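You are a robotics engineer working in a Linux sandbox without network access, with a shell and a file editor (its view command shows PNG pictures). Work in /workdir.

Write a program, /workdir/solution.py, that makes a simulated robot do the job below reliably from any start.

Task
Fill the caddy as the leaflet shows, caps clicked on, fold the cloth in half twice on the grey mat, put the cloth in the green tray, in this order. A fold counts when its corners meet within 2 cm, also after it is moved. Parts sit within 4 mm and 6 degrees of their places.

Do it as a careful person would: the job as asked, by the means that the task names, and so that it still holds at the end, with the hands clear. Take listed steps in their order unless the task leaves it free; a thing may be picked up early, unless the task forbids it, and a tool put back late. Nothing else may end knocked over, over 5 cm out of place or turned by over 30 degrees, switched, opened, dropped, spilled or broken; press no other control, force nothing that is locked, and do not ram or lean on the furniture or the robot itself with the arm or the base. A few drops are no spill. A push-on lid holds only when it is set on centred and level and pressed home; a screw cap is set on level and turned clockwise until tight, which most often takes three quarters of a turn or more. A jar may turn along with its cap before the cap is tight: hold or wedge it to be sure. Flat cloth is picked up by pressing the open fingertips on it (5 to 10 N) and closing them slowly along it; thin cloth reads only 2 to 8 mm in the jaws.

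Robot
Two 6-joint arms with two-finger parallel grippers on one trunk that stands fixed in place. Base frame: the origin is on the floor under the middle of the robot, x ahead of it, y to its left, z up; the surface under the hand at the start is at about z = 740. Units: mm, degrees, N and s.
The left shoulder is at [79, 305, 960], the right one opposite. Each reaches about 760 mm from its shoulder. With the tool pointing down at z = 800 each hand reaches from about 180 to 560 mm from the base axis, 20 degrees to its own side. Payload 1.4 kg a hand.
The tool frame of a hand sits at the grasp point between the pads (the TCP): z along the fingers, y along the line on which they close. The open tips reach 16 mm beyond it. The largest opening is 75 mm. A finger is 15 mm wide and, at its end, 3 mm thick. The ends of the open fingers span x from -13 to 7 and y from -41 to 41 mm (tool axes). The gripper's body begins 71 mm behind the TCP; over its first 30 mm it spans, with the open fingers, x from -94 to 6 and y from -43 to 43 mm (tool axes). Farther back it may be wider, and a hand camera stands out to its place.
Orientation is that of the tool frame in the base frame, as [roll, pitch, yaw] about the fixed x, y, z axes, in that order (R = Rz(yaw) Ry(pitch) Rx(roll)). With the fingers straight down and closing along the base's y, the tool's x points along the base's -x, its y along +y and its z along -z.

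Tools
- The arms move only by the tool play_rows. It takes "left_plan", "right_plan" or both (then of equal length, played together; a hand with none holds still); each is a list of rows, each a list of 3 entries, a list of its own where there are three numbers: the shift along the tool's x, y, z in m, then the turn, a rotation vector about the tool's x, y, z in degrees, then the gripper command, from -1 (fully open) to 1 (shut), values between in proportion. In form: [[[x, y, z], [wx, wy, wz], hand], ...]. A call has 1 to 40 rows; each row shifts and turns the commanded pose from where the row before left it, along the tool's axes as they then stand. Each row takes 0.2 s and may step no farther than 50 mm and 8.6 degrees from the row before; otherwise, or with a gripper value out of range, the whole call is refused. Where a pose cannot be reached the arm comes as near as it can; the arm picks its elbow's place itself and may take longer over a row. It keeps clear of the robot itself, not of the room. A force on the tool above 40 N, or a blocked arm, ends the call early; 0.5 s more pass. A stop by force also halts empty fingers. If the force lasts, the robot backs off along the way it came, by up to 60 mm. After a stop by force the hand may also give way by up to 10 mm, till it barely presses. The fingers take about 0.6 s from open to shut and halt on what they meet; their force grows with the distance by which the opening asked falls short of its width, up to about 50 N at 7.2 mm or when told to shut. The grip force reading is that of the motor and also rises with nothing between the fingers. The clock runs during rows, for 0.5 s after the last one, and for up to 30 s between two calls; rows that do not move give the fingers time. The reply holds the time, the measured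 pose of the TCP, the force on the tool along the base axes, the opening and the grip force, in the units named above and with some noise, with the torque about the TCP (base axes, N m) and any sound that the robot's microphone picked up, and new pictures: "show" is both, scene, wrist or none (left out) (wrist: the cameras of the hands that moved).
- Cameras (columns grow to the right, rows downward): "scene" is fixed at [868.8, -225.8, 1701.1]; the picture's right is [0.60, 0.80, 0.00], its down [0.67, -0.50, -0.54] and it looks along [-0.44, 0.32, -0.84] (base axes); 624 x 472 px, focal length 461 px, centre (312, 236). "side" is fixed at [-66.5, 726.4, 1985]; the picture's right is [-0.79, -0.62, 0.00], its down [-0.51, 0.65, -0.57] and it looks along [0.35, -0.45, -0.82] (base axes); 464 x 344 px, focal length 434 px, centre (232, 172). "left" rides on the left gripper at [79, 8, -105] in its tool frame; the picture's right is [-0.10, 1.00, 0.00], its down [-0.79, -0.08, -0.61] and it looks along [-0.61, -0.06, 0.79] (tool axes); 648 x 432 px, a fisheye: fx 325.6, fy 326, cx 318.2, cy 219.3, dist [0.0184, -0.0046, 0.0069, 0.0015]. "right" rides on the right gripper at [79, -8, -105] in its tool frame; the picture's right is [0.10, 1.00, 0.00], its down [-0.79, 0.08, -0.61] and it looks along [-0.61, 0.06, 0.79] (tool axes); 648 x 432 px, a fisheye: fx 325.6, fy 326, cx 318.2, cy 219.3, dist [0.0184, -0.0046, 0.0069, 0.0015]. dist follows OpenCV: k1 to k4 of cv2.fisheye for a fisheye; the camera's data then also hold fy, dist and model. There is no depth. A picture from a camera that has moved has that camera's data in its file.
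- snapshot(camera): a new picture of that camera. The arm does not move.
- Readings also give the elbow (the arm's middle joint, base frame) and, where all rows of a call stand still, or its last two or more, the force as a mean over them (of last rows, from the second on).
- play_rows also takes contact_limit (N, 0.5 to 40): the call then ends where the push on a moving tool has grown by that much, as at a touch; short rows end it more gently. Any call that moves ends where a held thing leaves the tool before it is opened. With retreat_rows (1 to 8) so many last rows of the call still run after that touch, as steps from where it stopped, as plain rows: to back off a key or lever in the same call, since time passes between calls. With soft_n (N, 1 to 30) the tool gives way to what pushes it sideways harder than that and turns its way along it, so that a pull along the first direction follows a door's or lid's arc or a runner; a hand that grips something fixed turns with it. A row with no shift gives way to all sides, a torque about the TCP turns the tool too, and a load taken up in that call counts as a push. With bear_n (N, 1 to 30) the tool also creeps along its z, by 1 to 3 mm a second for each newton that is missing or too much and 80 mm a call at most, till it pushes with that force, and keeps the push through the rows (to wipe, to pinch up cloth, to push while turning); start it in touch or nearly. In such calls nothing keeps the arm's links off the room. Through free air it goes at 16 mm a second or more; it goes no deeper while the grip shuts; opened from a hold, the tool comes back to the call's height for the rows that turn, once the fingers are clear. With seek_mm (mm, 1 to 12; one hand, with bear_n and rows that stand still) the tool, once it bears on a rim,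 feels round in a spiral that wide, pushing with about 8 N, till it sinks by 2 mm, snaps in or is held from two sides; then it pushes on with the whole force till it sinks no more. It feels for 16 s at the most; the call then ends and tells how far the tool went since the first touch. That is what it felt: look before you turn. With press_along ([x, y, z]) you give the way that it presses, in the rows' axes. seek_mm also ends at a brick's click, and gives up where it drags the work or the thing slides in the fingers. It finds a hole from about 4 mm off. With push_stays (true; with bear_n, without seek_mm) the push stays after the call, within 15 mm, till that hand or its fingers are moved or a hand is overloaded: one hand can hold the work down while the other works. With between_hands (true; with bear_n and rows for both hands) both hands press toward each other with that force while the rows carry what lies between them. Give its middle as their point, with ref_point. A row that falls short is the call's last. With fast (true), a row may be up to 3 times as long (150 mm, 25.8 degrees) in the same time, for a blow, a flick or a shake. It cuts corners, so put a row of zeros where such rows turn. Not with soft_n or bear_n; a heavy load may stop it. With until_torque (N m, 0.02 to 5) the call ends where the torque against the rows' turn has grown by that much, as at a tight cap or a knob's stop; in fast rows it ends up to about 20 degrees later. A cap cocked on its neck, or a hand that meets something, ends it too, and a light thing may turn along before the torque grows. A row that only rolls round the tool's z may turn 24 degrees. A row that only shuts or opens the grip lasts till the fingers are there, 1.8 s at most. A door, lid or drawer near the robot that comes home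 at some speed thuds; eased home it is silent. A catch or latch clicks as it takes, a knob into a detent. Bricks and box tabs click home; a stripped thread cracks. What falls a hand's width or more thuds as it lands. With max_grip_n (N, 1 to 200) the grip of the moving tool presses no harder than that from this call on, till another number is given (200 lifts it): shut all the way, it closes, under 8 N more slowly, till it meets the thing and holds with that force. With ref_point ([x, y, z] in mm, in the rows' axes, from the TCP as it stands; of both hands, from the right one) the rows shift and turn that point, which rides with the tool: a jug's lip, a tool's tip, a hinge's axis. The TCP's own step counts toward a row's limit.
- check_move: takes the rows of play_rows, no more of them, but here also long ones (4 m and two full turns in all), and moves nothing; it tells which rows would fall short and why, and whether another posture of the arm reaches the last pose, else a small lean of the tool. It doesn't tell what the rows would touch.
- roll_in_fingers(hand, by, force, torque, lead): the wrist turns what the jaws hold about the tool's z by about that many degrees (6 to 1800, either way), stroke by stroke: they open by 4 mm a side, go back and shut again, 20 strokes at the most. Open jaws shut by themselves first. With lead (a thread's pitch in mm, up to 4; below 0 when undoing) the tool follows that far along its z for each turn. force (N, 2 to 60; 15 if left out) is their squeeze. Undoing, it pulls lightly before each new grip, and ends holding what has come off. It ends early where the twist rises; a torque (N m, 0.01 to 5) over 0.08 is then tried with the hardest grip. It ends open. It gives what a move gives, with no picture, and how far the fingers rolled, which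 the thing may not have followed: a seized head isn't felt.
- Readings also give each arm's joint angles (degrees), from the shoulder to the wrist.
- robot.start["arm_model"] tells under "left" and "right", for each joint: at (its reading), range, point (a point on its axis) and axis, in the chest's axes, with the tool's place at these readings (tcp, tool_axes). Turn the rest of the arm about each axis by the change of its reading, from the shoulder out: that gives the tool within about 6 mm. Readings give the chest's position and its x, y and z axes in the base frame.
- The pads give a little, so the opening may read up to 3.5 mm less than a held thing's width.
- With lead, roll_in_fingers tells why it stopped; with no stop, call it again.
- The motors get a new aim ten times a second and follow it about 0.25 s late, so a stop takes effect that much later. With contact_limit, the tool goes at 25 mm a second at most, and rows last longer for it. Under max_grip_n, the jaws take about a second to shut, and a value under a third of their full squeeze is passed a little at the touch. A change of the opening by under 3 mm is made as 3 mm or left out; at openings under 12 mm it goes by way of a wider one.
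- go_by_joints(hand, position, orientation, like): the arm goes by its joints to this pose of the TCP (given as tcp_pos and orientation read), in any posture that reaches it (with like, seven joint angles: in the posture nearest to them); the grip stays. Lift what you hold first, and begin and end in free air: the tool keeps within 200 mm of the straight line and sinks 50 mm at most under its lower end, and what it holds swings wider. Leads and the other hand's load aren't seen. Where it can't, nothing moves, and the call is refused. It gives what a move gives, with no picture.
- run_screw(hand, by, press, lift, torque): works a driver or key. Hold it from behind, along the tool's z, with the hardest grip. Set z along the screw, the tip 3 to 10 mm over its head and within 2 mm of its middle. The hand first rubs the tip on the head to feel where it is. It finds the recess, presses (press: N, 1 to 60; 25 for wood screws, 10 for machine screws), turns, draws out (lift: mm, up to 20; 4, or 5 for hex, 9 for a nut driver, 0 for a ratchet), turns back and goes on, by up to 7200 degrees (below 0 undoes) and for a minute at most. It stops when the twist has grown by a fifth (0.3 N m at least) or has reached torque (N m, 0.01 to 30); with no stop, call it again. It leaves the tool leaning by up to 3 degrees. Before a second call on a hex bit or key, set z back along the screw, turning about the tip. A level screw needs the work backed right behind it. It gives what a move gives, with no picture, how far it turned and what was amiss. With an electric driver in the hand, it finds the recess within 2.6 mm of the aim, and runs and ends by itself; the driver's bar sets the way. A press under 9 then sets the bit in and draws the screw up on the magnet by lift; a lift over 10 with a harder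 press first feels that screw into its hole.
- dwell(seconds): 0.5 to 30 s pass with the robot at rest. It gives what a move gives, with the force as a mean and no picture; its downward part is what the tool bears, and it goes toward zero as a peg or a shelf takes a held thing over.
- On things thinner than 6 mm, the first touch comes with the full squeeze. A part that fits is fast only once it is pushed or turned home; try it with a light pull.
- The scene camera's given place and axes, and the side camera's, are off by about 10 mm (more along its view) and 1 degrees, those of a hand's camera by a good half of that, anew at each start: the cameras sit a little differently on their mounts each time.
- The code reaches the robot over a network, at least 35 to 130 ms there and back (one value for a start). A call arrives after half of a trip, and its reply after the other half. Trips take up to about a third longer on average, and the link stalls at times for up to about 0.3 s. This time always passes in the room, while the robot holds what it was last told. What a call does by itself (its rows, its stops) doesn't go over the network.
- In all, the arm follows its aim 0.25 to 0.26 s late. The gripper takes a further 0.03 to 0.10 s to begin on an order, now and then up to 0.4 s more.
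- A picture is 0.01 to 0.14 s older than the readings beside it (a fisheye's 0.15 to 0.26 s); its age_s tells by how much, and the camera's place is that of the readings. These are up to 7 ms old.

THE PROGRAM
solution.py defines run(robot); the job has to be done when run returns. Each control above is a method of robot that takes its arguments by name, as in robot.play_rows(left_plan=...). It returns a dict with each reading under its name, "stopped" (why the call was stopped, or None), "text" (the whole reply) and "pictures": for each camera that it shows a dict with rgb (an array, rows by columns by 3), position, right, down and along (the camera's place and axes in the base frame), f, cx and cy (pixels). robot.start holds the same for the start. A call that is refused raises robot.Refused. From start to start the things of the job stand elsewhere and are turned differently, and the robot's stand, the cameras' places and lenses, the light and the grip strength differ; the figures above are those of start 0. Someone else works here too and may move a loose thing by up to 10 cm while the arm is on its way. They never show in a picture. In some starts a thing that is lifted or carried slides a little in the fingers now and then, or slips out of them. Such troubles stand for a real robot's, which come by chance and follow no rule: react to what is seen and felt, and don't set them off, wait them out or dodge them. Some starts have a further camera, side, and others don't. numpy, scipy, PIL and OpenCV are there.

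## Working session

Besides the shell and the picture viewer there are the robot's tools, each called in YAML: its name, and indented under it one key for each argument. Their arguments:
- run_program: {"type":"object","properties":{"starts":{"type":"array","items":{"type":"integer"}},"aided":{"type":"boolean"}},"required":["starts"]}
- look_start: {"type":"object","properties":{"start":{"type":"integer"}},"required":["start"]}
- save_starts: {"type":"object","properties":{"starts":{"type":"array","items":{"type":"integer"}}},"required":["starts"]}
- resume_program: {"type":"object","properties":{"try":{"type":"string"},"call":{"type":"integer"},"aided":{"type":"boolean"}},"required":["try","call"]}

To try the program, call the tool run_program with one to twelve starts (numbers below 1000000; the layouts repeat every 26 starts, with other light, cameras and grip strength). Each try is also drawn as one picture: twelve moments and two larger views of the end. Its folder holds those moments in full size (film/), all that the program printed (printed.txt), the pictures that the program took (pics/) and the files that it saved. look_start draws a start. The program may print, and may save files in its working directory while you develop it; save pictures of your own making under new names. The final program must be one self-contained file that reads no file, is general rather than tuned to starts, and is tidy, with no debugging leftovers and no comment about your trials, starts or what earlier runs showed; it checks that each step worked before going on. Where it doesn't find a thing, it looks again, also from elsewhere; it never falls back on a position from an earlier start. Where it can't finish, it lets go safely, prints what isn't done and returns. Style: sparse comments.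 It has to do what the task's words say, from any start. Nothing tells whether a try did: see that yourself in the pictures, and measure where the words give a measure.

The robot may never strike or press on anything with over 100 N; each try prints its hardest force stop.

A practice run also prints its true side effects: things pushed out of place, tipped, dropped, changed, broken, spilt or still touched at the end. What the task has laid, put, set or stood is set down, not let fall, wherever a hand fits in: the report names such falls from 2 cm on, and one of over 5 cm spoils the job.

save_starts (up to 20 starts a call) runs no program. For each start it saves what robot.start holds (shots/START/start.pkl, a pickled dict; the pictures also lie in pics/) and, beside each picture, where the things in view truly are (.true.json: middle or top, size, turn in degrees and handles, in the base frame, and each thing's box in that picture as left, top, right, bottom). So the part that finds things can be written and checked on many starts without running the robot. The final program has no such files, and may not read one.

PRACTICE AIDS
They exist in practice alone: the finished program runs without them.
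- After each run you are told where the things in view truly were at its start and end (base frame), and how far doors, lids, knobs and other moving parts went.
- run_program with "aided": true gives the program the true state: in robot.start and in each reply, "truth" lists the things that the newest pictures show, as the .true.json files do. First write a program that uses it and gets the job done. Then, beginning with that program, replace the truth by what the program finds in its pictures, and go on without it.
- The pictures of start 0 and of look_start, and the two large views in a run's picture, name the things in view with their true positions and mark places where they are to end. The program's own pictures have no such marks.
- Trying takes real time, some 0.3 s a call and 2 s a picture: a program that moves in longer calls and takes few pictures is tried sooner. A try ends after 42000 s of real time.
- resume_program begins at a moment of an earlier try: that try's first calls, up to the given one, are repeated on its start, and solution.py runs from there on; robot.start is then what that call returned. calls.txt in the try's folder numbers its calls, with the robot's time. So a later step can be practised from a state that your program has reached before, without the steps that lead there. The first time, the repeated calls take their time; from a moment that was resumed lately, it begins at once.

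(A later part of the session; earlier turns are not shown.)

run_program:
  starts: [1015,1041,1067,1000,1001,1002,1003,1005,1006,1008,1009,1013]
  aided: true

```text
start 1015: the program ran to its end; ended at 546 s after 249 calls; force stops 0; side effects: none; picture: runs/215_start1015/film.png
truly, at the start (base frame, mm): marker caddy middle [689.0, 77.0, 763.0], turned -174.0 degrees; black marker middle [473.0, 147.0, 755.0], turned -90.0 degrees; blue marker middle [473.0, 235.0, 755.0], turned -90.0 degrees; red marker middle [473.0, 105.0, 755.0], turned -90.0 degrees; green marker middle [473.0, 191.0, 755.0], turned -90.0 degrees; board eraser middle [657.0, 225.0, 755.0], turned -103.0 degrees; board spray bottle middle [375.0, -120.0, 798.0], turned -109.0 degrees; black marker cap middle [454.0, 25.0, 750.0], turned 161.0 degrees; blue marker cap middle [392.0, -14.0, 750.0], turned -91.0 degrees; red marker cap middle [631.0, -65.0, 752.0], turned -139.0 degrees; green marker cap middle [362.0, 231.0, 750.0], turned 118.0 degrees; cloth middle [613.0, -254.0, 744.0], its own corners [[433.0, -133.0, 743.0], [491.0, -433.0, 743.0], [792.0, -370.0, 741.0], [738.0, -86.0, 743.0]], 99% lying open; grey mat top [584.0, -255.0, 742.0], turned -90.0 degrees; tray top [654.0, -588.0, 744.0], turned -84.0 degrees
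truly, at the end (base frame, mm): marker caddy middle [689.0, 77.0, 763.0], turned -174.0 degrees; black marker middle [473.0, 147.0, 755.0], turned -90.0 degrees; blue marker middle [473.0, 235.0, 755.0], turned -90.0 degrees; red marker middle [473.0, 105.0, 755.0], turned -90.0 degrees; green marker middle [473.0, 191.0, 755.0], turned -90.0 degrees; board eraser middle [657.0, 225.0, 755.0], turned -103.0 degrees; board spray bottle middle [627.0, 92.0, 804.0], turned -118.0 degrees; black marker cap middle [454.0, 25.0, 750.0], turned 161.0 degrees; blue marker cap middle [392.0, -14.0, 750.0], turned -91.0 degrees; red marker cap middle [631.0, -65.0, 752.0], turned -139.0 degrees; green marker cap middle [362.0, 231.0, 750.0], turned 118.0 degrees; cloth middle [652.0, -605.0, 752.0], its own corners [[712.0, -687.0, 756.0], [709.0, -689.0, 745.0], [717.0, -684.0, 745.0], [715.0, -679.0, 766.0]], 25% lying open; grey mat top [584.0, -255.0, 742.0], turned -90.0 degrees; tray top [640.0, -587.0, 744.0], turned -94.0 degrees
calls 249 real 864

start 1041: the program ran to its end; ended at 557 s after 258 calls; force stops 0; side effects: none; picture: runs/215_start1041/film.png
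truly, at the start (base frame, mm): marker caddy middle [689.0, 77.0, 763.0], turned -174.0 degrees; black marker middle [473.0, 147.0, 755.0], turned -90.0 degrees; blue marker middle [473.0, 235.0, 755.0], turned -90.0 degrees; red marker middle [473.0, 105.0, 755.0], turned -90.0 degrees; green marker middle [473.0, 191.0, 755.0], turned -90.0 degrees; board eraser middle [657.0, 225.0, 755.0], turned -103.0 degrees; board spray bottle middle [375.0, -120.0, 798.0], turned -109.0 degrees; black marker cap middle [454.0, 25.0, 750.0], turned 161.0 degrees; blue marker cap middle [392.0, -14.0, 750.0], turned -91.0 degrees; red marker cap middle [631.0, -65.0, 752.0], turned -139.0 degrees; green marker cap middle [362.0, 231.0, 750.0], turned 118.0 degrees; cloth middle [613.0, -254.0, 744.0], its own corners [[433.0, -133.0, 743.0], [491.0, -433.0, 743.0], [792.0, -370.0, 741.0], [738.0, -86.0, 743.0]], 99% lying open; grey mat top [584.0, -255.0, 742.0], turned -90.0 degrees; tray top [654.0, -588.0, 744.0], turned -84.0 degrees
truly, at the end (base frame, mm): marker caddy middle [689.0, 77.0, 763.0], turned -174.0 degrees; black marker middle [473.0, 147.0, 755.0], turned -90.0 degrees; blue marker middle [473.0, 235.0, 755.0], turned -90.0 degrees; red marker middle [473.0, 105.0, 755.0], turned -90.0 degrees; green marker middle [473.0, 191.0, 755.0], turned -90.0 degrees; board eraser middle [657.0, 225.0, 755.0], turned -103.0 degrees; board spray bottle middle [624.0, 92.0, 804.0], turned -110.0 degrees; black marker cap middle [454.0, 25.0, 750.0], turned 161.0 degrees; blue marker cap middle [392.0, -14.0, 750.0], turned -91.0 degrees; red marker cap middle [634.0, -64.0, 752.0], turned 21.0 degrees; green marker cap middle [362.0, 231.0, 750.0], turned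 118.0 degrees; cloth middle [634.0, -600.0, 754.0], its own corners [[692.0, -685.0, 750.0], [689.0, -687.0, 750.0], [695.0, -679.0, 745.0], [691.0, -681.0, 763.0]], 23% lying open; grey mat top [584.0, -255.0, 742.0], turned -90.0 degrees; tray top [633.0, -590.0, 744.0], turned -95.0 degrees
calls 258 real 1009

start 1067: the program ran to its end; ended at 673 s after 338 calls; force stops 0; side effects: none; picture: runs/215_start1067/film.png
truly, at the start (base frame, mm): marker caddy middle [689.0, 77.0, 763.0], turned -174.0 degrees; black marker middle [473.0, 147.0, 755.0], turned -90.0 degrees; blue marker middle [473.0, 235.0, 755.0], turned -90.0 degrees; red marker middle [473.0, 105.0, 755.0], turned -90.0 degrees; green marker middle [473.0, 191.0, 755.0], turned -90.0 degrees; board eraser middle [657.0, 225.0, 755.0], turned -103.0 degrees; board spray bottle middle [375.0, -120.0, 798.0], turned -109.0 degrees; black marker cap middle [454.0, 25.0, 750.0], turned 161.0 degrees; blue marker cap middle [392.0, -14.0, 750.0], turned -91.0 degrees; red marker cap middle [631.0, -65.0, 752.0], turned -139.0 degrees; green marker cap middle [362.0, 231.0, 750.0], turned 118.0 degrees; cloth middle [613.0, -254.0, 744.0], its own corners [[433.0, -133.0, 743.0], [491.0, -433.0, 743.0], [792.0, -370.0, 741.0], [738.0, -86.0, 743.0]], 99% lying open; grey mat top [584.0, -255.0, 742.0], turned -90.0 degrees; tray top [654.0, -588.0, 744.0], turned -84.0 degrees
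truly, at the end (base frame, mm): marker caddy middle [689.0, 77.0, 763.0], turned -174.0 degrees; black marker middle [473.0, 147.0, 755.0], turned -90.0 degrees; blue marker middle [473.0, 235.0, 755.0], turned -90.0 degrees; red marker middle [473.0, 105.0, 755.0], turned -90.0 degrees; green marker middle [473.0, 191.0, 755.0], turned -90.0 degrees; board eraser middle [657.0, 225.0, 755.0], turned -103.0 degrees; board spray bottle middle [625.0, 90.0, 804.0], turned -118.0 degrees; black marker cap middle [454.0, 26.0, 750.0], turned 67.0 degrees; blue marker cap middle [392.0, -14.0, 750.0], turned -91.0 degrees; red marker cap middle [496.0, 34.0, 750.0], turned 137.0 degrees; green marker cap middle [362.0, 231.0, 750.0], turned 118.0 degrees; cloth middle [644.0, -601.0, 752.0], its own corners [[705.0, -685.0, 747.0], [707.0, -684.0, 746.0], [708.0, -679.0, 745.0], [711.0, -663.0, 749.0]], 26% lying open; grey mat top [584.0, -255.0, 742.0], turned -90.0 degrees; tray top [635.0, -590.0, 744.0], turned -93.0 degrees
calls 338 real 1119

start 1000: the program ran to its end; ended at 580 s after 274 calls; force stops 0; side effects: none; picture: runs/215_start1000/film.png
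truly, at the start (base frame, mm): marker caddy middle [571.0, 362.0, 763.0], turned -6.0 degrees; black marker middle [423.0, 497.0, 755.0], turned -90.0 degrees; blue marker middle [423.0, 585.0, 755.0], turned -90.0 degrees; red marker middle [423.0, 455.0, 755.0], turned -90.0 degrees; green marker middle [423.0, 541.0, 755.0], turned -90.0 degrees; board eraser middle [563.0, 501.0, 755.0], turned -7.0 degrees; board spray bottle middle [325.0, 233.0, 798.0], turned 72.0 degrees; black marker cap middle [327.0, 352.0, 750.0], turned 163.0 degrees; blue marker cap middle [429.0, 307.0, 750.0], turned -158.0 degrees; red marker cap middle [325.0, 452.0, 750.0], turned -124.0 degrees; green marker cap middle [723.0, 469.0, 750.0], turned -174.0 degrees; cloth middle [534.0, 95.0, 744.0], its own corners [[363.0, 227.0, 743.0], [400.0, -76.0, 743.0], [705.0, -32.0, 743.0], [670.0, 253.0, 743.0]], 99% lying open; grey mat top [534.0, 95.0, 742.0], turned -90.0 degrees; tray top [695.0, -223.0, 744.0], turned -107.0 degrees
truly, at the end (base frame, mm): marker caddy middle [571.0, 362.0, 763.0], turned -6.0 degrees; black marker middle [423.0, 497.0, 755.0], turned -90.0 degrees; blue marker middle [423.0, 585.0, 755.0], turned -90.0 degrees; red marker middle [423.0, 455.0, 755.0], turned -90.0 degrees; green marker middle [423.0, 541.0, 755.0], turned -90.0 degrees; board eraser middle [563.0, 501.0, 755.0], turned -7.0 degrees; board spray bottle middle [630.0, 338.0, 804.0], turned 24.0 degrees; black marker cap middle [327.0, 352.0, 750.0], turned 163.0 degrees; blue marker cap middle [429.0, 307.0, 750.0], turned -158.0 degrees; red marker cap middle [325.0, 452.0, 750.0], turned -124.0 degrees; green marker cap middle [723.0, 469.0, 750.0], turned -174.0 degrees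; cloth middle [676.0, -242.0, 749.0], its own corners [[721.0, -333.0, 760.0], [717.0, -333.0, 758.0], [725.0, -324.0, 755.0], [721.0, -331.0, 762.0]], 27% lying open; grey mat top [534.0, 95.0, 742.0], turned -90.0 degrees; tray top [673.0, -228.0, 744.0], turned -107.0 degrees
calls 274 real 941

start 1001: the program ran to its end; ended at 497 s after 220 calls; force stops 0; side effects: none; picture: runs/215_start1001/film.png
truly, at the start (base frame, mm): marker caddy middle [539.0, 350.0, 763.0], turned -90.0 degrees; black marker middle [373.0, 447.0, 755.0], turned -90.0 degrees; blue marker middle [373.0, 535.0, 755.0], turned -90.0 degrees; red marker middle [373.0, 405.0, 755.0], turned -90.0 degrees; green marker middle [373.0, 491.0, 755.0], turned -90.0 degrees; board eraser middle [590.0, 506.0, 755.0], turned 178.0 degrees; board spray bottle middle [324.0, 269.0, 798.0], turned -22.0 degrees; black marker cap middle [297.0, 352.0, 750.0], turned -135.0 degrees; blue marker cap middle [408.0, 255.0, 750.0], turned 131.0 degrees; red marker cap middle [680.0, 458.0, 750.0], turned -103.0 degrees; green marker cap middle [641.0, 355.0, 750.0], turned -53.0 degrees; cloth middle [471.0, 13.0, 744.0], its own corners [[302.0, 149.0, 743.0], [333.0, -155.0, 743.0], [639.0, -118.0, 743.0], [610.0, 169.0, 743.0]], 99% lying open; grey mat top [484.0, 45.0, 742.0], turned -90.0 degrees; tray top [588.0, -255.0, 744.0], turned -91.0 degrees
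truly, at the end (base frame, mm): marker caddy middle [539.0, 350.0, 763.0], turned -90.0 degrees; black marker middle [373.0, 447.0, 755.0], turned -90.0 degrees; blue marker middle [373.0, 535.0, 755.0], turned -90.0 degrees; red marker middle [373.0, 405.0, 755.0], turned -90.0 degrees; green marker middle [373.0, 491.0, 755.0], turned -90.0 degrees; board eraser middle [590.0, 506.0, 755.0], turned 178.0 degrees; board spray bottle middle [519.0, 290.0, 804.0], turned -7.0 degrees; black marker cap middle [297.0, 352.0, 750.0], turned -135.0 degrees; blue marker cap middle [408.0, 255.0, 750.0], turned 131.0 degrees; red marker cap middle [680.0, 458.0, 750.0], turned -103.0 degrees; green marker cap middle [641.0, 355.0, 750.0], turned -53.0 degrees; cloth middle [595.0, -280.0, 748.0], its own corners [[665.0, -352.0, 753.0], [663.0, -353.0, 752.0], [661.0, -351.0, 745.0], [664.0, -352.0, 755.0]], 27% lying open; grey mat top [484.0, 45.0, 742.0], turned -90.0 degrees; tray top [583.0, -263.0, 744.0], turned -92.0 degrees
calls 220 real 842

start 1002: the program ran to its end; ended at 403 s after 181 calls; force stops 0; side effects: none; picture: runs/215_start1002/film.png
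truly, at the start (base frame, mm): marker caddy middle [522.0, 297.0, 763.0], turned -86.0 degrees; black marker middle [373.0, 347.0, 755.0], turned -90.0 degrees; blue marker middle [373.0, 435.0, 755.0], turned -90.0 degrees; red marker middle [373.0, 305.0, 755.0], turned -90.0 degrees; green marker middle [373.0, 391.0, 755.0], turned -90.0 degrees; board eraser middle [652.0, 215.0, 755.0], turned -85.0 degrees; board spray bottle middle [535.0, 440.0, 798.0], turned 80.0 degrees; black marker cap middle [367.0, 246.0, 750.0], turned -37.0 degrees; blue marker cap middle [290.0, 194.0, 750.0], turned 41.0 degrees; red marker cap middle [377.0, 160.0, 750.0], turned 153.0 degrees; green marker cap middle [428.0, 218.0, 750.0], turned -153.0 degrees; cloth middle [520.0, -78.0, 744.0], its own corners [[362.0, 70.0, 743.0], [370.0, -235.0, 743.0], [678.0, -221.0, 743.0], [671.0, 67.0, 743.0]], 99% lying open; grey mat top [484.0, -55.0, 742.0], turned -90.0 degrees; tray top [715.0, -398.0, 744.0], turned -92.0 degrees
truly, at the end (base frame, mm): marker caddy middle [522.0, 297.0, 763.0], turned -86.0 degrees; black marker middle [373.0, 347.0, 755.0], turned -90.0 degrees; blue marker middle [373.0, 435.0, 755.0], turned -90.0 degrees; red marker middle [373.0, 305.0, 755.0], turned -90.0 degrees; green marker middle [373.0, 391.0, 755.0], turned -90.0 degrees; board eraser middle [652.0, 215.0, 755.0], turned -85.0 degrees; board spray bottle middle [535.0, 440.0, 798.0], turned 80.0 degrees; black marker cap middle [367.0, 246.0, 750.0], turned -37.0 degrees; blue marker cap middle [290.0, 194.0, 750.0], turned 41.0 degrees; red marker cap middle [377.0, 160.0, 750.0], turned 153.0 degrees; green marker cap middle [428.0, 218.0, 750.0], turned -153.0 degrees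; cloth middle [698.0, -407.0, 749.0], its own corners [[769.0, -482.0, 746.0], [759.0, -482.0, 746.0], [769.0, -480.0, 745.0], [769.0, -478.0, 749.0]], 27% lying open; grey mat top [484.0, -55.0, 742.0], turned -90.0 degrees; tray top [692.0, -394.0, 744.0], turned -93.0 degrees
calls 181 real 746

start 1003: the program ran to its end; ended at 491 s after 238 calls; force stops 0; side effects: none; picture: runs/215_start1003/film.png
truly, at the start (base frame, mm): marker caddy middle [584.0, 212.0, 764.0], turned 44.0 degrees; black marker middle [373.0, 347.0, 755.0], turned -90.0 degrees; blue marker middle [373.0, 435.0, 755.0], turned -90.0 degrees; red marker middle [373.0, 305.0, 755.0], turned -90.0 degrees; green marker middle [373.0, 391.0, 755.0], turned -90.0 degrees; board eraser middle [639.0, 396.0, 755.0], turned -171.0 degrees; board spray bottle middle [513.0, 364.0, 798.0], turned -111.0 degrees; black marker cap middle [440.0, 250.0, 750.0], turned 77.0 degrees; blue marker cap middle [390.0, 174.0, 750.0], turned -156.0 degrees; red marker cap middle [291.0, 245.0, 750.0], turned 103.0 degrees; green marker cap middle [272.0, 350.0, 750.0], turned 65.0 degrees; cloth middle [450.0, -87.0, 744.0], its own corners [[284.0, 52.0, 743.0], [309.0, -252.0, 743.0], [616.0, -221.0, 743.0], [592.0, 67.0, 743.0]], 99% lying open; grey mat top [484.0, -55.0, 742.0], turned -90.0 degrees; tray top [641.0, -386.0, 744.0], turned -89.0 degrees
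truly, at the end (base frame, mm): marker caddy middle [584.0, 212.0, 764.0], turned 44.0 degrees; black marker middle [373.0, 347.0, 755.0], turned -90.0 degrees; blue marker middle [373.0, 435.0, 755.0], turned -90.0 degrees; red marker middle [373.0, 305.0, 755.0], turned -90.0 degrees; green marker middle [373.0, 391.0, 755.0], turned -90.0 degrees; board eraser middle [639.0, 396.0, 755.0], turned -171.0 degrees; board spray bottle middle [513.0, 364.0, 798.0], turned -111.0 degrees; black marker cap middle [440.0, 250.0, 750.0], turned 77.0 degrees; blue marker cap middle [390.0, 174.0, 750.0], turned -156.0 degrees; red marker cap middle [291.0, 245.0, 750.0], turned 103.0 degrees; green marker cap middle [272.0, 350.0, 750.0], turned 65.0 degrees; cloth middle [640.0, -399.0, 754.0], its own corners [[709.0, -466.0, 753.0], [708.0, -468.0, 752.0], [696.0, -471.0, 749.0], [711.0, -465.0, 755.0]], 23% lying open; grey mat top [484.0, -55.0, 742.0], turned -90.0 degrees; tray top [628.0, -388.0, 744.0], turned -90.0 degrees
calls 238 real 828

start 1005: the program ran to its end; ended at 399 s after 188 calls; force stops 0; side effects: none; picture: runs/215_start1005/film.png
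truly, at the start (base frame, mm): marker caddy middle [545.0, 237.0, 763.0], turned -96.0 degrees; black marker middle [373.0, 347.0, 755.0], turned -90.0 degrees; blue marker middle [373.0, 435.0, 755.0], turned -90.0 degrees; red marker middle [373.0, 305.0, 755.0], turned -90.0 degrees; green marker middle [373.0, 391.0, 755.0], turned -90.0 degrees; board eraser middle [605.0, 419.0, 755.0], turned 142.0 degrees; board spray bottle middle [338.0, 228.0, 798.0], turned -17.0 degrees; black marker cap middle [270.0, 293.0, 750.0], turned 165.0 degrees; blue marker cap middle [417.0, 198.0, 750.0], turned 142.0 degrees; red marker cap middle [645.0, 216.0, 750.0], turned 117.0 degrees; green marker cap middle [354.0, 155.0, 751.0], turned 98.0 degrees; cloth middle [521.0, -68.0, 744.0], its own corners [[337.0, 46.0, 743.0], [405.0, -252.0, 743.0], [704.0, -178.0, 741.0], [640.0, 104.0, 743.0]], 99% lying open; grey mat top [484.0, -55.0, 742.0], turned -90.0 degrees; tray top [549.0, -382.0, 744.0], turned -86.0 degrees
truly, at the end (base frame, mm): marker caddy middle [516.0, 297.0, 763.0], turned -95.0 degrees; black marker middle [373.0, 347.0, 755.0], turned -90.0 degrees; blue marker middle [373.0, 435.0, 755.0], turned -90.0 degrees; red marker middle [373.0, 305.0, 755.0], turned -90.0 degrees; green marker middle [373.0, 391.0, 755.0], turned -90.0 degrees; board eraser middle [605.0, 419.0, 755.0], turned 142.0 degrees; board spray bottle middle [338.0, 228.0, 798.0], turned -17.0 degrees; black marker cap middle [270.0, 293.0, 750.0], turned 165.0 degrees; blue marker cap middle [417.0, 198.0, 750.0], turned 142.0 degrees; red marker cap middle [645.0, 216.0, 750.0], turned 117.0 degrees; green marker cap middle [354.0, 155.0, 751.0], turned 98.0 degrees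; cloth middle [556.0, -395.0, 753.0], its own corners [[629.0, -463.0, 758.0], [626.0, -461.0, 755.0], [632.0, -459.0, 752.0], [629.0, -458.0, 759.0]], 25% lying open; grey mat top [484.0, -55.0, 742.0], turned -90.0 degrees; tray top [549.0, -382.0, 744.0], turned -86.0 degrees
calls 188 real 746

start 1006: the program ran to its end; ended at 547 s after 247 calls; force stops 0; side effects: none; picture: runs/215_start1006/film.png
truly, at the start (base frame, mm): marker caddy middle [691.0, 256.0, 763.0], turned 2.0 degrees; black marker middle [473.0, 397.0, 755.0], turned -90.0 degrees; blue marker middle [473.0, 485.0, 755.0], turned -90.0 degrees; red marker middle [473.0, 355.0, 755.0], turned -90.0 degrees; green marker middle [473.0, 441.0, 755.0], turned -90.0 degrees; board eraser middle [718.0, 420.0, 755.0], turned 51.0 degrees; board spray bottle middle [516.0, 222.0, 798.0], turned 91.0 degrees; black marker cap middle [392.0, 222.0, 750.0], turned -145.0 degrees; blue marker cap middle [440.0, 222.0, 750.0], turned -79.0 degrees; red marker cap middle [358.0, 466.0, 750.0], turned -42.0 degrees; green marker cap middle [533.0, 302.0, 750.0], turned -52.0 degrees; cloth middle [584.0, -5.0, 744.0], its own corners [[413.0, 127.0, 743.0], [450.0, -176.0, 743.0], [755.0, -132.0, 743.0], [720.0, 153.0, 743.0]], 99% lying open; grey mat top [584.0, -5.0, 742.0], turned -90.0 degrees; tray top [759.0, -339.0, 744.0], turned -96.0 degrees
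truly, at the end (base frame, mm): marker caddy middle [691.0, 256.0, 763.0], turned 2.0 degrees; black marker middle [473.0, 397.0, 755.0], turned -90.0 degrees; blue marker middle [473.0, 485.0, 755.0], turned -90.0 degrees; red marker middle [473.0, 355.0, 755.0], turned -90.0 degrees; green marker middle [473.0, 441.0, 755.0], turned -90.0 degrees; board eraser middle [718.0, 420.0, 755.0], turned 51.0 degrees; board spray bottle middle [754.0, 237.0, 804.0], turned 115.0 degrees; black marker cap middle [392.0, 222.0, 750.0], turned -145.0 degrees; blue marker cap middle [440.0, 222.0, 750.0], turned -79.0 degrees; red marker cap middle [358.0, 466.0, 750.0], turned -42.0 degrees; green marker cap middle [533.0, 302.0, 750.0], turned -52.0 degrees; cloth middle [740.0, -355.0, 748.0], its own corners [[802.0, -433.0, 753.0], [806.0, -434.0, 753.0], [808.0, -430.0, 745.0], [800.0, -430.0, 754.0]], 27% lying open; grey mat top [584.0, -5.0, 742.0], turned -90.0 degrees; tray top [735.0, -340.0, 744.0], turned -96.0 degrees
calls 247 real 913

start 1008: the program ran to its end; ended at 526 s after 263 calls; force stops 0; side effects: none; picture: runs/215_start1008/film.png
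truly, at the start (base frame, mm): marker caddy middle [478.0, 255.0, 763.0], turned -85.0 degrees; black marker middle [323.0, 347.0, 755.0], turned -90.0 degrees; blue marker middle [323.0, 435.0, 755.0], turned -90.0 degrees; red marker middle [323.0, 305.0, 755.0], turned -90.0 degrees; green marker middle [323.0, 391.0, 755.0], turned -90.0 degrees; board eraser middle [468.0, 405.0, 755.0], turned 8.0 degrees; board spray bottle middle [364.0, 215.0, 798.0], turned -176.0 degrees; black marker cap middle [289.0, 151.0, 750.0], turned 169.0 degrees; blue marker cap middle [383.0, 150.0, 750.0], turned 16.0 degrees; red marker cap middle [564.0, 329.0, 750.0], turned -90.0 degrees; green marker cap middle [579.0, 263.0, 750.0], turned -129.0 degrees; cloth middle [396.0, -65.0, 744.0], its own corners [[214.0, 51.0, 741.0], [278.0, -247.0, 743.0], [578.0, -176.0, 743.0], [517.0, 106.0, 743.0]], 99% lying open; grey mat top [434.0, -55.0, 742.0], turned -90.0 degrees; tray top [592.0, -380.0, 744.0], turned -102.0 degrees
truly, at the end (base frame, mm): marker caddy middle [478.0, 255.0, 763.0], turned -85.0 degrees; black marker middle [323.0, 347.0, 755.0], turned -90.0 degrees; blue marker middle [323.0, 435.0, 755.0], turned -90.0 degrees; red marker middle [323.0, 305.0, 755.0], turned -90.0 degrees; green marker middle [323.0, 391.0, 755.0], turned -90.0 degrees; board eraser middle [468.0, 405.0, 755.0], turned 8.0 degrees; board spray bottle middle [465.0, 192.0, 804.0], turned -178.0 degrees; black marker cap middle [289.0, 151.0, 750.0], turned 169.0 degrees; blue marker cap middle [383.0, 150.0, 750.0], turned 16.0 degrees; red marker cap middle [564.0, 329.0, 750.0], turned -90.0 degrees; green marker cap middle [579.0, 263.0, 750.0], turned -129.0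 degrees; cloth middle [602.0, -394.0, 751.0], its own corners [[655.0, -478.0, 755.0], [657.0, -477.0, 754.0], [646.0, -480.0, 750.0], [661.0, -474.0, 756.0]], 25% lying open; grey mat top [434.0, -55.0, 742.0], turned -90.0 degrees; tray top [592.0, -380.0, 744.0], turned -102.0 degrees
calls 263 real 886

start 1009: the program ran to its end; ended at 454 s after 211 calls; force stops 0; side effects: none; picture: runs/215_start1009/film.png
truly, at the start (base frame, mm): marker caddy middle [605.0, 261.0, 763.0], turned -141.0 degrees; black marker middle [373.0, 347.0, 755.0], turned -90.0 degrees; blue marker middle [373.0, 435.0, 755.0], turned -90.0 degrees; red marker middle [373.0, 305.0, 755.0], turned -90.0 degrees; green marker middle [373.0, 391.0, 755.0], turned -90.0 degrees; board eraser middle [635.0, 418.0, 755.0], turned -29.0 degrees; board spray bottle middle [365.0, 224.0, 798.0], turned 97.0 degrees; black marker cap middle [474.0, 282.0, 750.0], turned 130.0 degrees; blue marker cap middle [299.0, 168.0, 750.0], turned -164.0 degrees; red marker cap middle [459.0, 169.0, 750.0], turned 7.0 degrees; green marker cap middle [377.0, 165.0, 750.0], turned 116.0 degrees; cloth middle [524.0, -80.0, 744.0], its own corners [[355.0, 56.0, 743.0], [386.0, -248.0, 743.0], [692.0, -211.0, 741.0], [663.0, 76.0, 743.0]], 99% lying open; grey mat top [484.0, -55.0, 742.0], turned -90.0 degrees; tray top [708.0, -372.0, 744.0], turned -86.0 degrees
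truly, at the end (base frame, mm): marker caddy middle [605.0, 261.0, 763.0], turned -141.0 degrees; black marker middle [373.0, 347.0, 755.0], turned -90.0 degrees; blue marker middle [373.0, 435.0, 755.0], turned -90.0 degrees; red marker middle [373.0, 305.0, 755.0], turned -90.0 degrees; green marker middle [373.0, 391.0, 755.0], turned -90.0 degrees; board eraser middle [635.0, 418.0, 755.0], turned -29.0 degrees; board spray bottle middle [365.0, 224.0, 798.0], turned 97.0 degrees; black marker cap middle [474.0, 282.0, 750.0], turned 130.0 degrees; blue marker cap middle [299.0, 168.0, 750.0], turned -164.0 degrees; red marker cap middle [459.0, 169.0, 750.0], turned 7.0 degrees; green marker cap middle [377.0, 165.0, 750.0], turned 116.0 degrees; cloth middle [693.0, -380.0, 748.0], its own corners [[762.0, -454.0, 748.0], [765.0, -455.0, 747.0], [765.0, -449.0, 745.0], [764.0, -450.0, 749.0]], 27% lying open; grey mat top [484.0, -55.0, 742.0], turned -90.0 degrees; tray top [685.0, -376.0, 744.0], turned -87.0 degrees
calls 211 real 799

start 1013: the program ran to its end; ended at 452 s after 226 calls; force stops 0; side effects: none; picture: runs/215_start1013/film.png
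truly, at the start (base frame, mm): marker caddy middle [531.0, 236.0, 763.0], turned -93.0 degrees; black marker middle [373.0, 347.0, 755.0], turned -90.0 degrees; blue marker middle [373.0, 435.0, 755.0], turned -90.0 degrees; red marker middle [373.0, 305.0, 755.0], turned -90.0 degrees; green marker middle [373.0, 391.0, 755.0], turned -90.0 degrees; board eraser middle [633.0, 394.0, 755.0], turned -176.0 degrees; board spray bottle middle [641.0, 237.0, 798.0], turned -132.0 degrees; black marker cap middle [423.0, 211.0, 750.0], turned -44.0 degrees; blue marker cap middle [662.0, 304.0, 750.0], turned 117.0 degrees; red marker cap middle [472.0, 390.0, 750.0], turned 93.0 degrees; green marker cap middle [269.0, 402.0, 750.0], turned 58.0 degrees; cloth middle [486.0, -24.0, 744.0], its own corners [[313.0, 106.0, 743.0], [355.0, -197.0, 743.0], [659.0, -149.0, 743.0], [619.0, 137.0, 743.0]], 99% lying open; grey mat top [484.0, -55.0, 742.0], turned -90.0 degrees; tray top [612.0, -365.0, 744.0], turned -86.0 degrees
truly, at the end (base frame, mm): marker caddy middle [531.0, 236.0, 763.0], turned -93.0 degrees; black marker middle [373.0, 347.0, 755.0], turned -90.0 degrees; blue marker middle [373.0, 435.0, 755.0], turned -90.0 degrees; red marker middle [373.0, 305.0, 755.0], turned -90.0 degrees; green marker middle [373.0, 391.0, 755.0], turned -90.0 degrees; board eraser middle [633.0, 394.0, 755.0], turned -176.0 degrees; board spray bottle middle [641.0, 237.0, 798.0], turned -132.0 degrees; black marker cap middle [423.0, 211.0, 750.0], turned -44.0 degrees; blue marker cap middle [662.0, 304.0, 750.0], turned 117.0 degrees; red marker cap middle [472.0, 390.0, 750.0], turned 93.0 degrees; green marker cap middle [269.0, 402.0, 750.0], turned 58.0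 degrees; cloth middle [605.0, -386.0, 748.0], its own corners [[679.0, -447.0, 759.0], [684.0, -451.0, 760.0], [675.0, -454.0, 756.0], [682.0, -448.0, 761.0]], 27% lying open; grey mat top [484.0, -55.0, 742.0], turned -90.0 degrees; tray top [592.0, -373.0, 744.0], turned -88.0 degrees
calls 226 real 814
```

```bash
cd /workdir && python3 t162.py 215 | cut -c1-200; for s in 1015 1041 1067; do echo == $s; grep -E "site|^far left|^  at|insets" runs/215_start$s/out.txt | cut -c1-100;  sed -n '/^FOLD_AGAIN/,$p' runs/215_start$s/out.txt | grep -v -E "refit|^@" | cut -c1-130; done; grep -c scooped runs/215_*/out.txt | sed 's/runs.215_start//;s/.out.txt//' | tr '\n' ' '
```

```text
VF 215.1001 L13 l1 t15 F1  -8, -7| -7,  1 r -1,  0,  1 dc1   1,  2 up -16, -4, 3| -6, -2,10|-23, -3, 9 F2  -1, -1, 5|  0, -3, 4| -1, -1, 9  9/ 3 E 10/ 4
VF 215.1000 L12 l1 t15 F1  -6, -9|-10, -2 r  1, -2,  2 dc1   4,  3 up -15, -4, 4| -4, -4, 9|-30, -6, 8 F2   1,  1, 4|  1, -4, 3|  0,  3, 8  8/ 6 E 12/12
VF 215.1006 L18 l1 t29 F1  -6,-10| -7,  2 r  2, -3,  7 dc1   1,  1 up -15, -4, 3| -6, -1, 9|-35, -6, 5 F2  -4,  1, 4| -1, -1, 2| -6,  1, 8 10/ 6 E 12/ 8
VF 215.1002 L14 l1 t24 F1  -7, -7|-10,  2 r -1,  0,  0 dc1   3,  1 up  -8,  2, 2| -7, -3, 2|-25,  1, 8 F2  -3,  4, 2| -6, -2, 2| -4,  4, 8 10/ 7 E 11/11
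VF 215.1003 L15 l1 t24 F1 -10,-10| -7,  5 r  0,  0,  1 dc1   0, -1 up  -8, -2, 6| -4, -1, 5|-28, -1, 9 F2  -6, -1, 5| -3, -1, 3| -7,  1, 8 11/ 7 E 17/16
VF 215.1005 L17 l1 t24 F1  -8,-10| -8,  1 r  1, -2,  3 dc1  -1,  2 up  -8, -4, 6| -5, -4, 6|-30, -4,13 F2   1,  1, 3| -3, -4, 2| -3,  3,12 13/ 7 E  8/ 6
VF 215.1009 L21 l1 t24 F1  -4, -5| -2, -2 r  0, -1, -1 dc1   3,  6 up  -7, -1, 3| -2,  4, 1|-23, -1,11 F2  -3,  0, 2| -1,  4, 1| -6,  4, 9 12/ 7 E  7/ 6
VF 215.1008 L20 l1 t21 F1 -10,-10|-10,  2 r  0,  0,  1 dc1   3,  2 up -13, -3, 6| -6, -3, 8|-27, -7, 9 F2  -7, -4, 6| -4, -3, 5| -6,  1,10 12/ 8 E 17/16
VF 215.1015 L1  r1 t6  F1   0, -9| -9, -3 r  1, -2, 13 dc1   3,  5 up -12,  1, 3| -6, -3, 2|-18,  1,19 F2  -1,  4, 2| -4, -4, 2| -8,  4,21 23/ 9 E 24/12
VF 215.1041 L1  r1 t6  F1  -3, -9| -5,  5 r 10,-13, 17 dc1   3,  1 up   0,  6, 6| -1,  3, 4|-17,  3,15 F2   2,  5, 5| -1,  3, 3| -6,  2,15 16/ 9 E 19/10
VF 215.1013 L25 l1 t27 F1  -6, -9|-12,  0 r  3, -5, -4 dc1   2,  0 up -21, -2, 3| -7, -7,10|-21, -8, 7 F2  -9, -1, 5| -2, -8, 6| -6, -1, 7 10/10 E 10/ 9
VF 215.1067 L1  r1 t7  F1   1, -5| -8,  3 r -4,  2,  5 dc1   1,  1 up  -5, -6, 8| -7, -1, 2|-13, -5,13 F2   1, -1,10| -5, -1, 2|-10,  6,15 19/12 E 23/23
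== 1015
   site [-30.  -8.] 4 right
   insets [ 20. -18.] [21. 20.] span 276
far left      94 c3  -11, 151,  1| -105, -35,234| -131,  -4,250| 272 308 top 251 1.7 1.7 UNSEEN
  at [ -5. 138.] [  -5. -170.]
far left      97 c3   -7, 156,  1| -191, -38,168| -174,  -1,178| 272 307 top 179 1.7 1.7 err 3.6,2.1
  at [ -3. 158.] [  -2. -153.]
far left     100 c3  -50, 161,  1| -181, -47,168| -185, -11,178| 271 308 top 179 1.7 1.7 err 4.7,2.2
  at [-45. 163.] [ -25. -149.]
far left     103 c3  -50, 161,  1|  -76, -33, 68|  -89,  -1, 75| 274 308 top 76 1.7 1.7 err 2.1,1.7
  at [-48. 163.] [ -25. -147.]
FOLD_AGAIN   172 c3  -28,-136, 22|    2,   3,  2|   -5,  -0,  2|   -3,   8, 21| SPREAD 23 xy 9 top 22 42.4 75.0 
checkpoint 172 fold-again
   JUMP 180 tray [ 651. -590.  751.] [ 461. -579.  751.]
   JUMP 180 green tray [ 650. -590.  762.] [ 460. -578.  762.]
   tray tilt 20 [ -1. -13.] 11 -> -17 (-14)
stack        187 c3  -28,-136, 22|    2,   3,  2|   -5,  -0,  2|   -3,   8, 21| SPREAD 23 xy 9 top 22 42.4 69.9 err -0.3,0.7 15.1,
     pin [33. 14.] [40. 11.]
     pinch right tilt 26 z -0.9 -0.8 -> -1.5 inner slid -32.6 opening 2.3
gripped      198 c3  -32,-135, 19|   -5,   5, 15|   -1,   1,  1|   -6,   6, 17| SPREAD 19 xy 8 top 23 42.4 2.3 
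   drape skew -29 tilt 39
down         201 c3  101,-418, 28|   -9,   8, 12|   -3,   1,  1|  -10,   9, 14| SPREAD 20 xy 14 top 33 42.4 2.1 
freed        203 c3  106,-422, 33|   -9, -10, 17|   -5,  -7,  1|   -7,  -0, 22| SPREAD 23 xy 14 top 33 42.4 28.1 
aslant       209 c3  106,-422, 33|   -9, -10, 17|   -5,  -7,  1|   -7,  -0, 22| SPREAD 23 xy 14 top 33 42.4 75.0 
    height 25 lag 10 -9 [ 9. 10. 26. 31.]
patted       218 c3  110,-428, 23|   -6, -24,  8|   -5, -18, -4|   -3, -17, 16| SPREAD 26 xy 25 top 30 42.4 0.0 
aslant       224 c3  110,-428, 23|   -6, -24,  8|   -5, -18, -4|   -3, -17, 16| SPREAD 26 xy 25 top 30 42.4 74.9 
    height 18 lag 7 -6 [ 5.  1. 13. 21.]
   tray tilt 12 [-24.   1.] -17 -> -4 (11)
   tray tilt 15 [-13.   1.] -4 -> 1 (11)
STOW         249 c3  296,-331, 24|   -3,  -5, 11|   -5,  -8,  0|   -4,   3, 21| SPREAD 24 xy 12 top 28 42.4 75.0 
checkpoint 249 stow
== 1041
   site [-30.  -8.] 3 right
   insets [ 20. -17.] [21. 20.] span 280
far left      96 c3   -2, 129,  1| -115,  -9,236| -100,  29,239| 272 308 top 251 2.0 2.5 UNSEEN
  at [ -5. 138.] [  -5. -170.]
far left      99 c3  -10, 137,  1| -190, -12,165| -144,  28,165| 270 307 top 176 2.0 2.5 err 2.0,2.7
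  at [ -8. 140.] [ -35. -171.]
far left     102 c3  -24, 150,  1| -189, -11,164| -141,  29,166| 270 308 top 176 2.0 2.5 err 3.9,2.0
  at [-20. 152.] [ -55. -158.]
far left     105 c3  -26, 150,  1|  -79, -13, 58|  -84,  24, 63| 271 308 top 77 2.0 2.5 err 3.0,0.9
  at [-23. 151.] [ -57. -158.]
FOLD_AGAIN   177 c3  -60,-150, 16|    5,   2,  5|    1,   3,  3|   -3,   6, 15| SPREAD 16 xy 9 top 21 42.3 74.5 
checkpoint 177 fold-again
   JUMP 185 tray [ 651. -588.  746.] [ 478. -575.  745.]
   JUMP 185 green tray [ 651. -588.  757.] [ 478. -575.  756.]
   tray tilt 20 [-2. -3.] 9 -> -15 (-14)
stack        192 c3  -60,-150, 16|    5,   2,  5|    1,   3,  3|   -3,   6, 15| SPREAD 16 xy 9 top 21 42.3 70.0 err 1.1,0.6 8.0,-4
     pin [27. 16.] [29. 12.]
     pinch right tilt 26 z -1.1 -1.4 -> -1.4 inner slid -25.2 opening 2.8
gripped      201 c3  -55,-152,  7|    1,  -1,  5|    0,   0,  1|    0,   0,  6| SPREAD 6 xy 1 top 20 42.3 2.8 
lifted       205 c3  -69,-131, 78|   -0,   1,  5|   -0,   1,  1|   -1,   2,  6| SPREAD 6 xy 2 top 78 75.0 2.8 
   blue 0.00 21
   drape skew -24 tilt 42
down         208 c3   99,-414, 13|    0,  -1,  2|   -1,   0,  1|   -0,   1,  5| SPREAD 5 xy 2 top 35 75.0 2.5 
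freed        210 c3   96,-416, 24|   -3, -11,  5|   -4, -10,  3|   -4,  -7, 18| SPREAD 20 xy 11 top 34 75.0 27.7 
aslant       216 c3   96,-416, 24|   -3, -11,  5|   -4, -10,  3|   -4,  -7, 18| SPREAD 20 xy 11 top 34 75.0 74.5 
    height 20 lag 4 -4 [ 4.  7.  9. 22.]
patted       227 c3   97,-416, 17|   -4, -13,  1|   -4, -12,  0|   -3, -10, 14| SPREAD 18 xy 13 top 34 75.0 0.0 
aslant       233 c3   97,-416, 17|   -4, -13,  1|   -4, -12,  0|   -3, -10, 14| SPREAD 18 xy 13 top 34 75.0 75.0 
    height 13 lag 3 -3 [ 1.  1.  2. 15.]
   JUMP 239 tray [ 477. -575.  744.] [ 627. -591.  744.]
   JUMP 239 green tray [ 477. -575.  755.] [ 627. -591.  755.]
   tray tilt 9 [-25.  -5.] -15 -> -5 (9)
   tray tilt 15 [-20.  -2.] -5 -> -2 (9)
STOW         258 c3  255,-358, 21|   -0,  -7,  5|   -2, -10,  5|   -3,  -3, 18| SPREAD 19 xy 10 top 34 75.0 75.0 
checkpoint 258 stow
== 1067
   site [-30.  -8.] 13 right
   insets [22. 22.] [ 25. -23.] span 270
far left     105 c3  -57, 168,  1|  -83, -71,233| -118, -38,247| 265 308 top 248 1.5 2.0 UNSEEN
  at [-31. 140.] [  23. -163.]
far left     108 c3  -70, 178,  1| -154, -89,165| -162, -49,178| 267 308 top 179 1.5 2.0 UNSEEN
  at [-41. 181.] [  12. -123.]
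far left     111 c3  -70, 178,  1|  -56, -41, 62|  -84,  -5, 73| 267 309 top 74 1.5 2.0 err 1.6,1.0
  at [-68. 179.] [   7. -123.]
FOLD_AGAIN   242 c3    5,-110, 16|    0,  -1, 10|   -4,   3,  2|   -3,  11, 15| SPREAD 19 xy 12 top 51 42.4 75.0 
checkpoint 242 fold-again
   JUMP 250 tray [ 653. -588.  745.] [ 477. -575.  744.]
   JUMP 250 green tray [ 653. -588.  756.] [ 477. -575.  755.]
   tray tilt 20 [-9. -4.] 9 -> -16 (-14)
stack        257 c3    5,-110, 16|    0,  -1, 10|   -4,   3,  2|   -3,  11, 15| SPREAD 19 xy 12 top 51 42.4 69.8 err -1.7,2.5 12.8
     pin [38. 17.] [37. 11.]
     pinch right tilt 26 z -0.7 -0.8 -> -1.0 inner slid -34.4 opening 2.9
gripped      264 c3   -8,-111,  5|   -0,   1,  3|   -2,   2,  1|  -13,   8,  4| SPREAD 16 xy 16 top 44 42.4 2.9 
lifted       268 c3  -26,-100, 72|   -1,   1,  3|   -2,   2,  1|  -14,   8,  0| SPREAD 17 xy 17 top 85 75.0 2.9 
   blue 0.00 21
   drape skew -33 tilt 42
down         271 c3  107,-389,  7|   -1,   0,  5|   -3,   2,  3|  -14,  23,  0| SPREAD 27 xy 27 top 43 75.0 2.1 
freed        273 c3  112,-390,  5|   -6,  -6,  9|   -1,  -2,  2|   -7,  21,  2| SPREAD 28 xy 27 top 42 75.0 28.1 
aslant       279 c3  112,-390,  5|   -6,  -6,  9|   -1,  -2,  2|   -7,  21,  2| SPREAD 28 xy 27 top 42 75.0 74.6 
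    height 7 lag 28 -23 [ 1.  3. 10.  3.]
above        282 c3  112,-390,  5|   -6,  -6,  9|   -1,  -2,  2|   -7,  21,  2| SPREAD 28 xy 27 top 42 75.0 74.6 
    c23 [-4. -1.] outmost [ 3. -6.] top [-20.  11.] [-18.  12.]
above        298 c3  118,-401,  6|   -4, -13,  1|   -2, -10,  0|   -1,  11,  3| SPREAD 24 xy 24 top 46 75.0 75.0 
    c23 [-4. -1.] outmost [ 7. -9.] top [-10.   7.] [-7.  8.]
above        313 c3  117,-401,  6|   -4, -13,  1|   -2, -10,  0|   -2,  10,  3| SPREAD 24 xy 24 top 45 75.0 74.9 
    c23 [-4. -1.] outmost [  8. -10.] top [-9.  6.] [-8.  7.]
   JUMP 320 tray [ 477. -575.  744.] [ 623. -594.  744.]
   JUMP 320 green tray [ 477. -575.  755.] [ 623. -594.  755.]
   tray tilt 9 [-30.  -7.] -16 -> -5 (9)
   tray tilt 15 [-18.  -3.] -5 -> 0 (9)
STOW         338 c3  283,-320,  7|    0,  -7,  2|    1,  -5,  1|   -5,  16,  4| SPREAD 23 xy 23 top 41 75.0 75.0 
checkpoint 338 stow
1000:1 1001:1 1002:1 1003:1 1005:1 1006:1 1008:1 1009:1 1013:2 1015:1 1041:1 1067:1 
```

```bash
cd /workdir; ./var.sh none "[dict(n='F')]" dbg cdbg full
```

```text
(no output)
```

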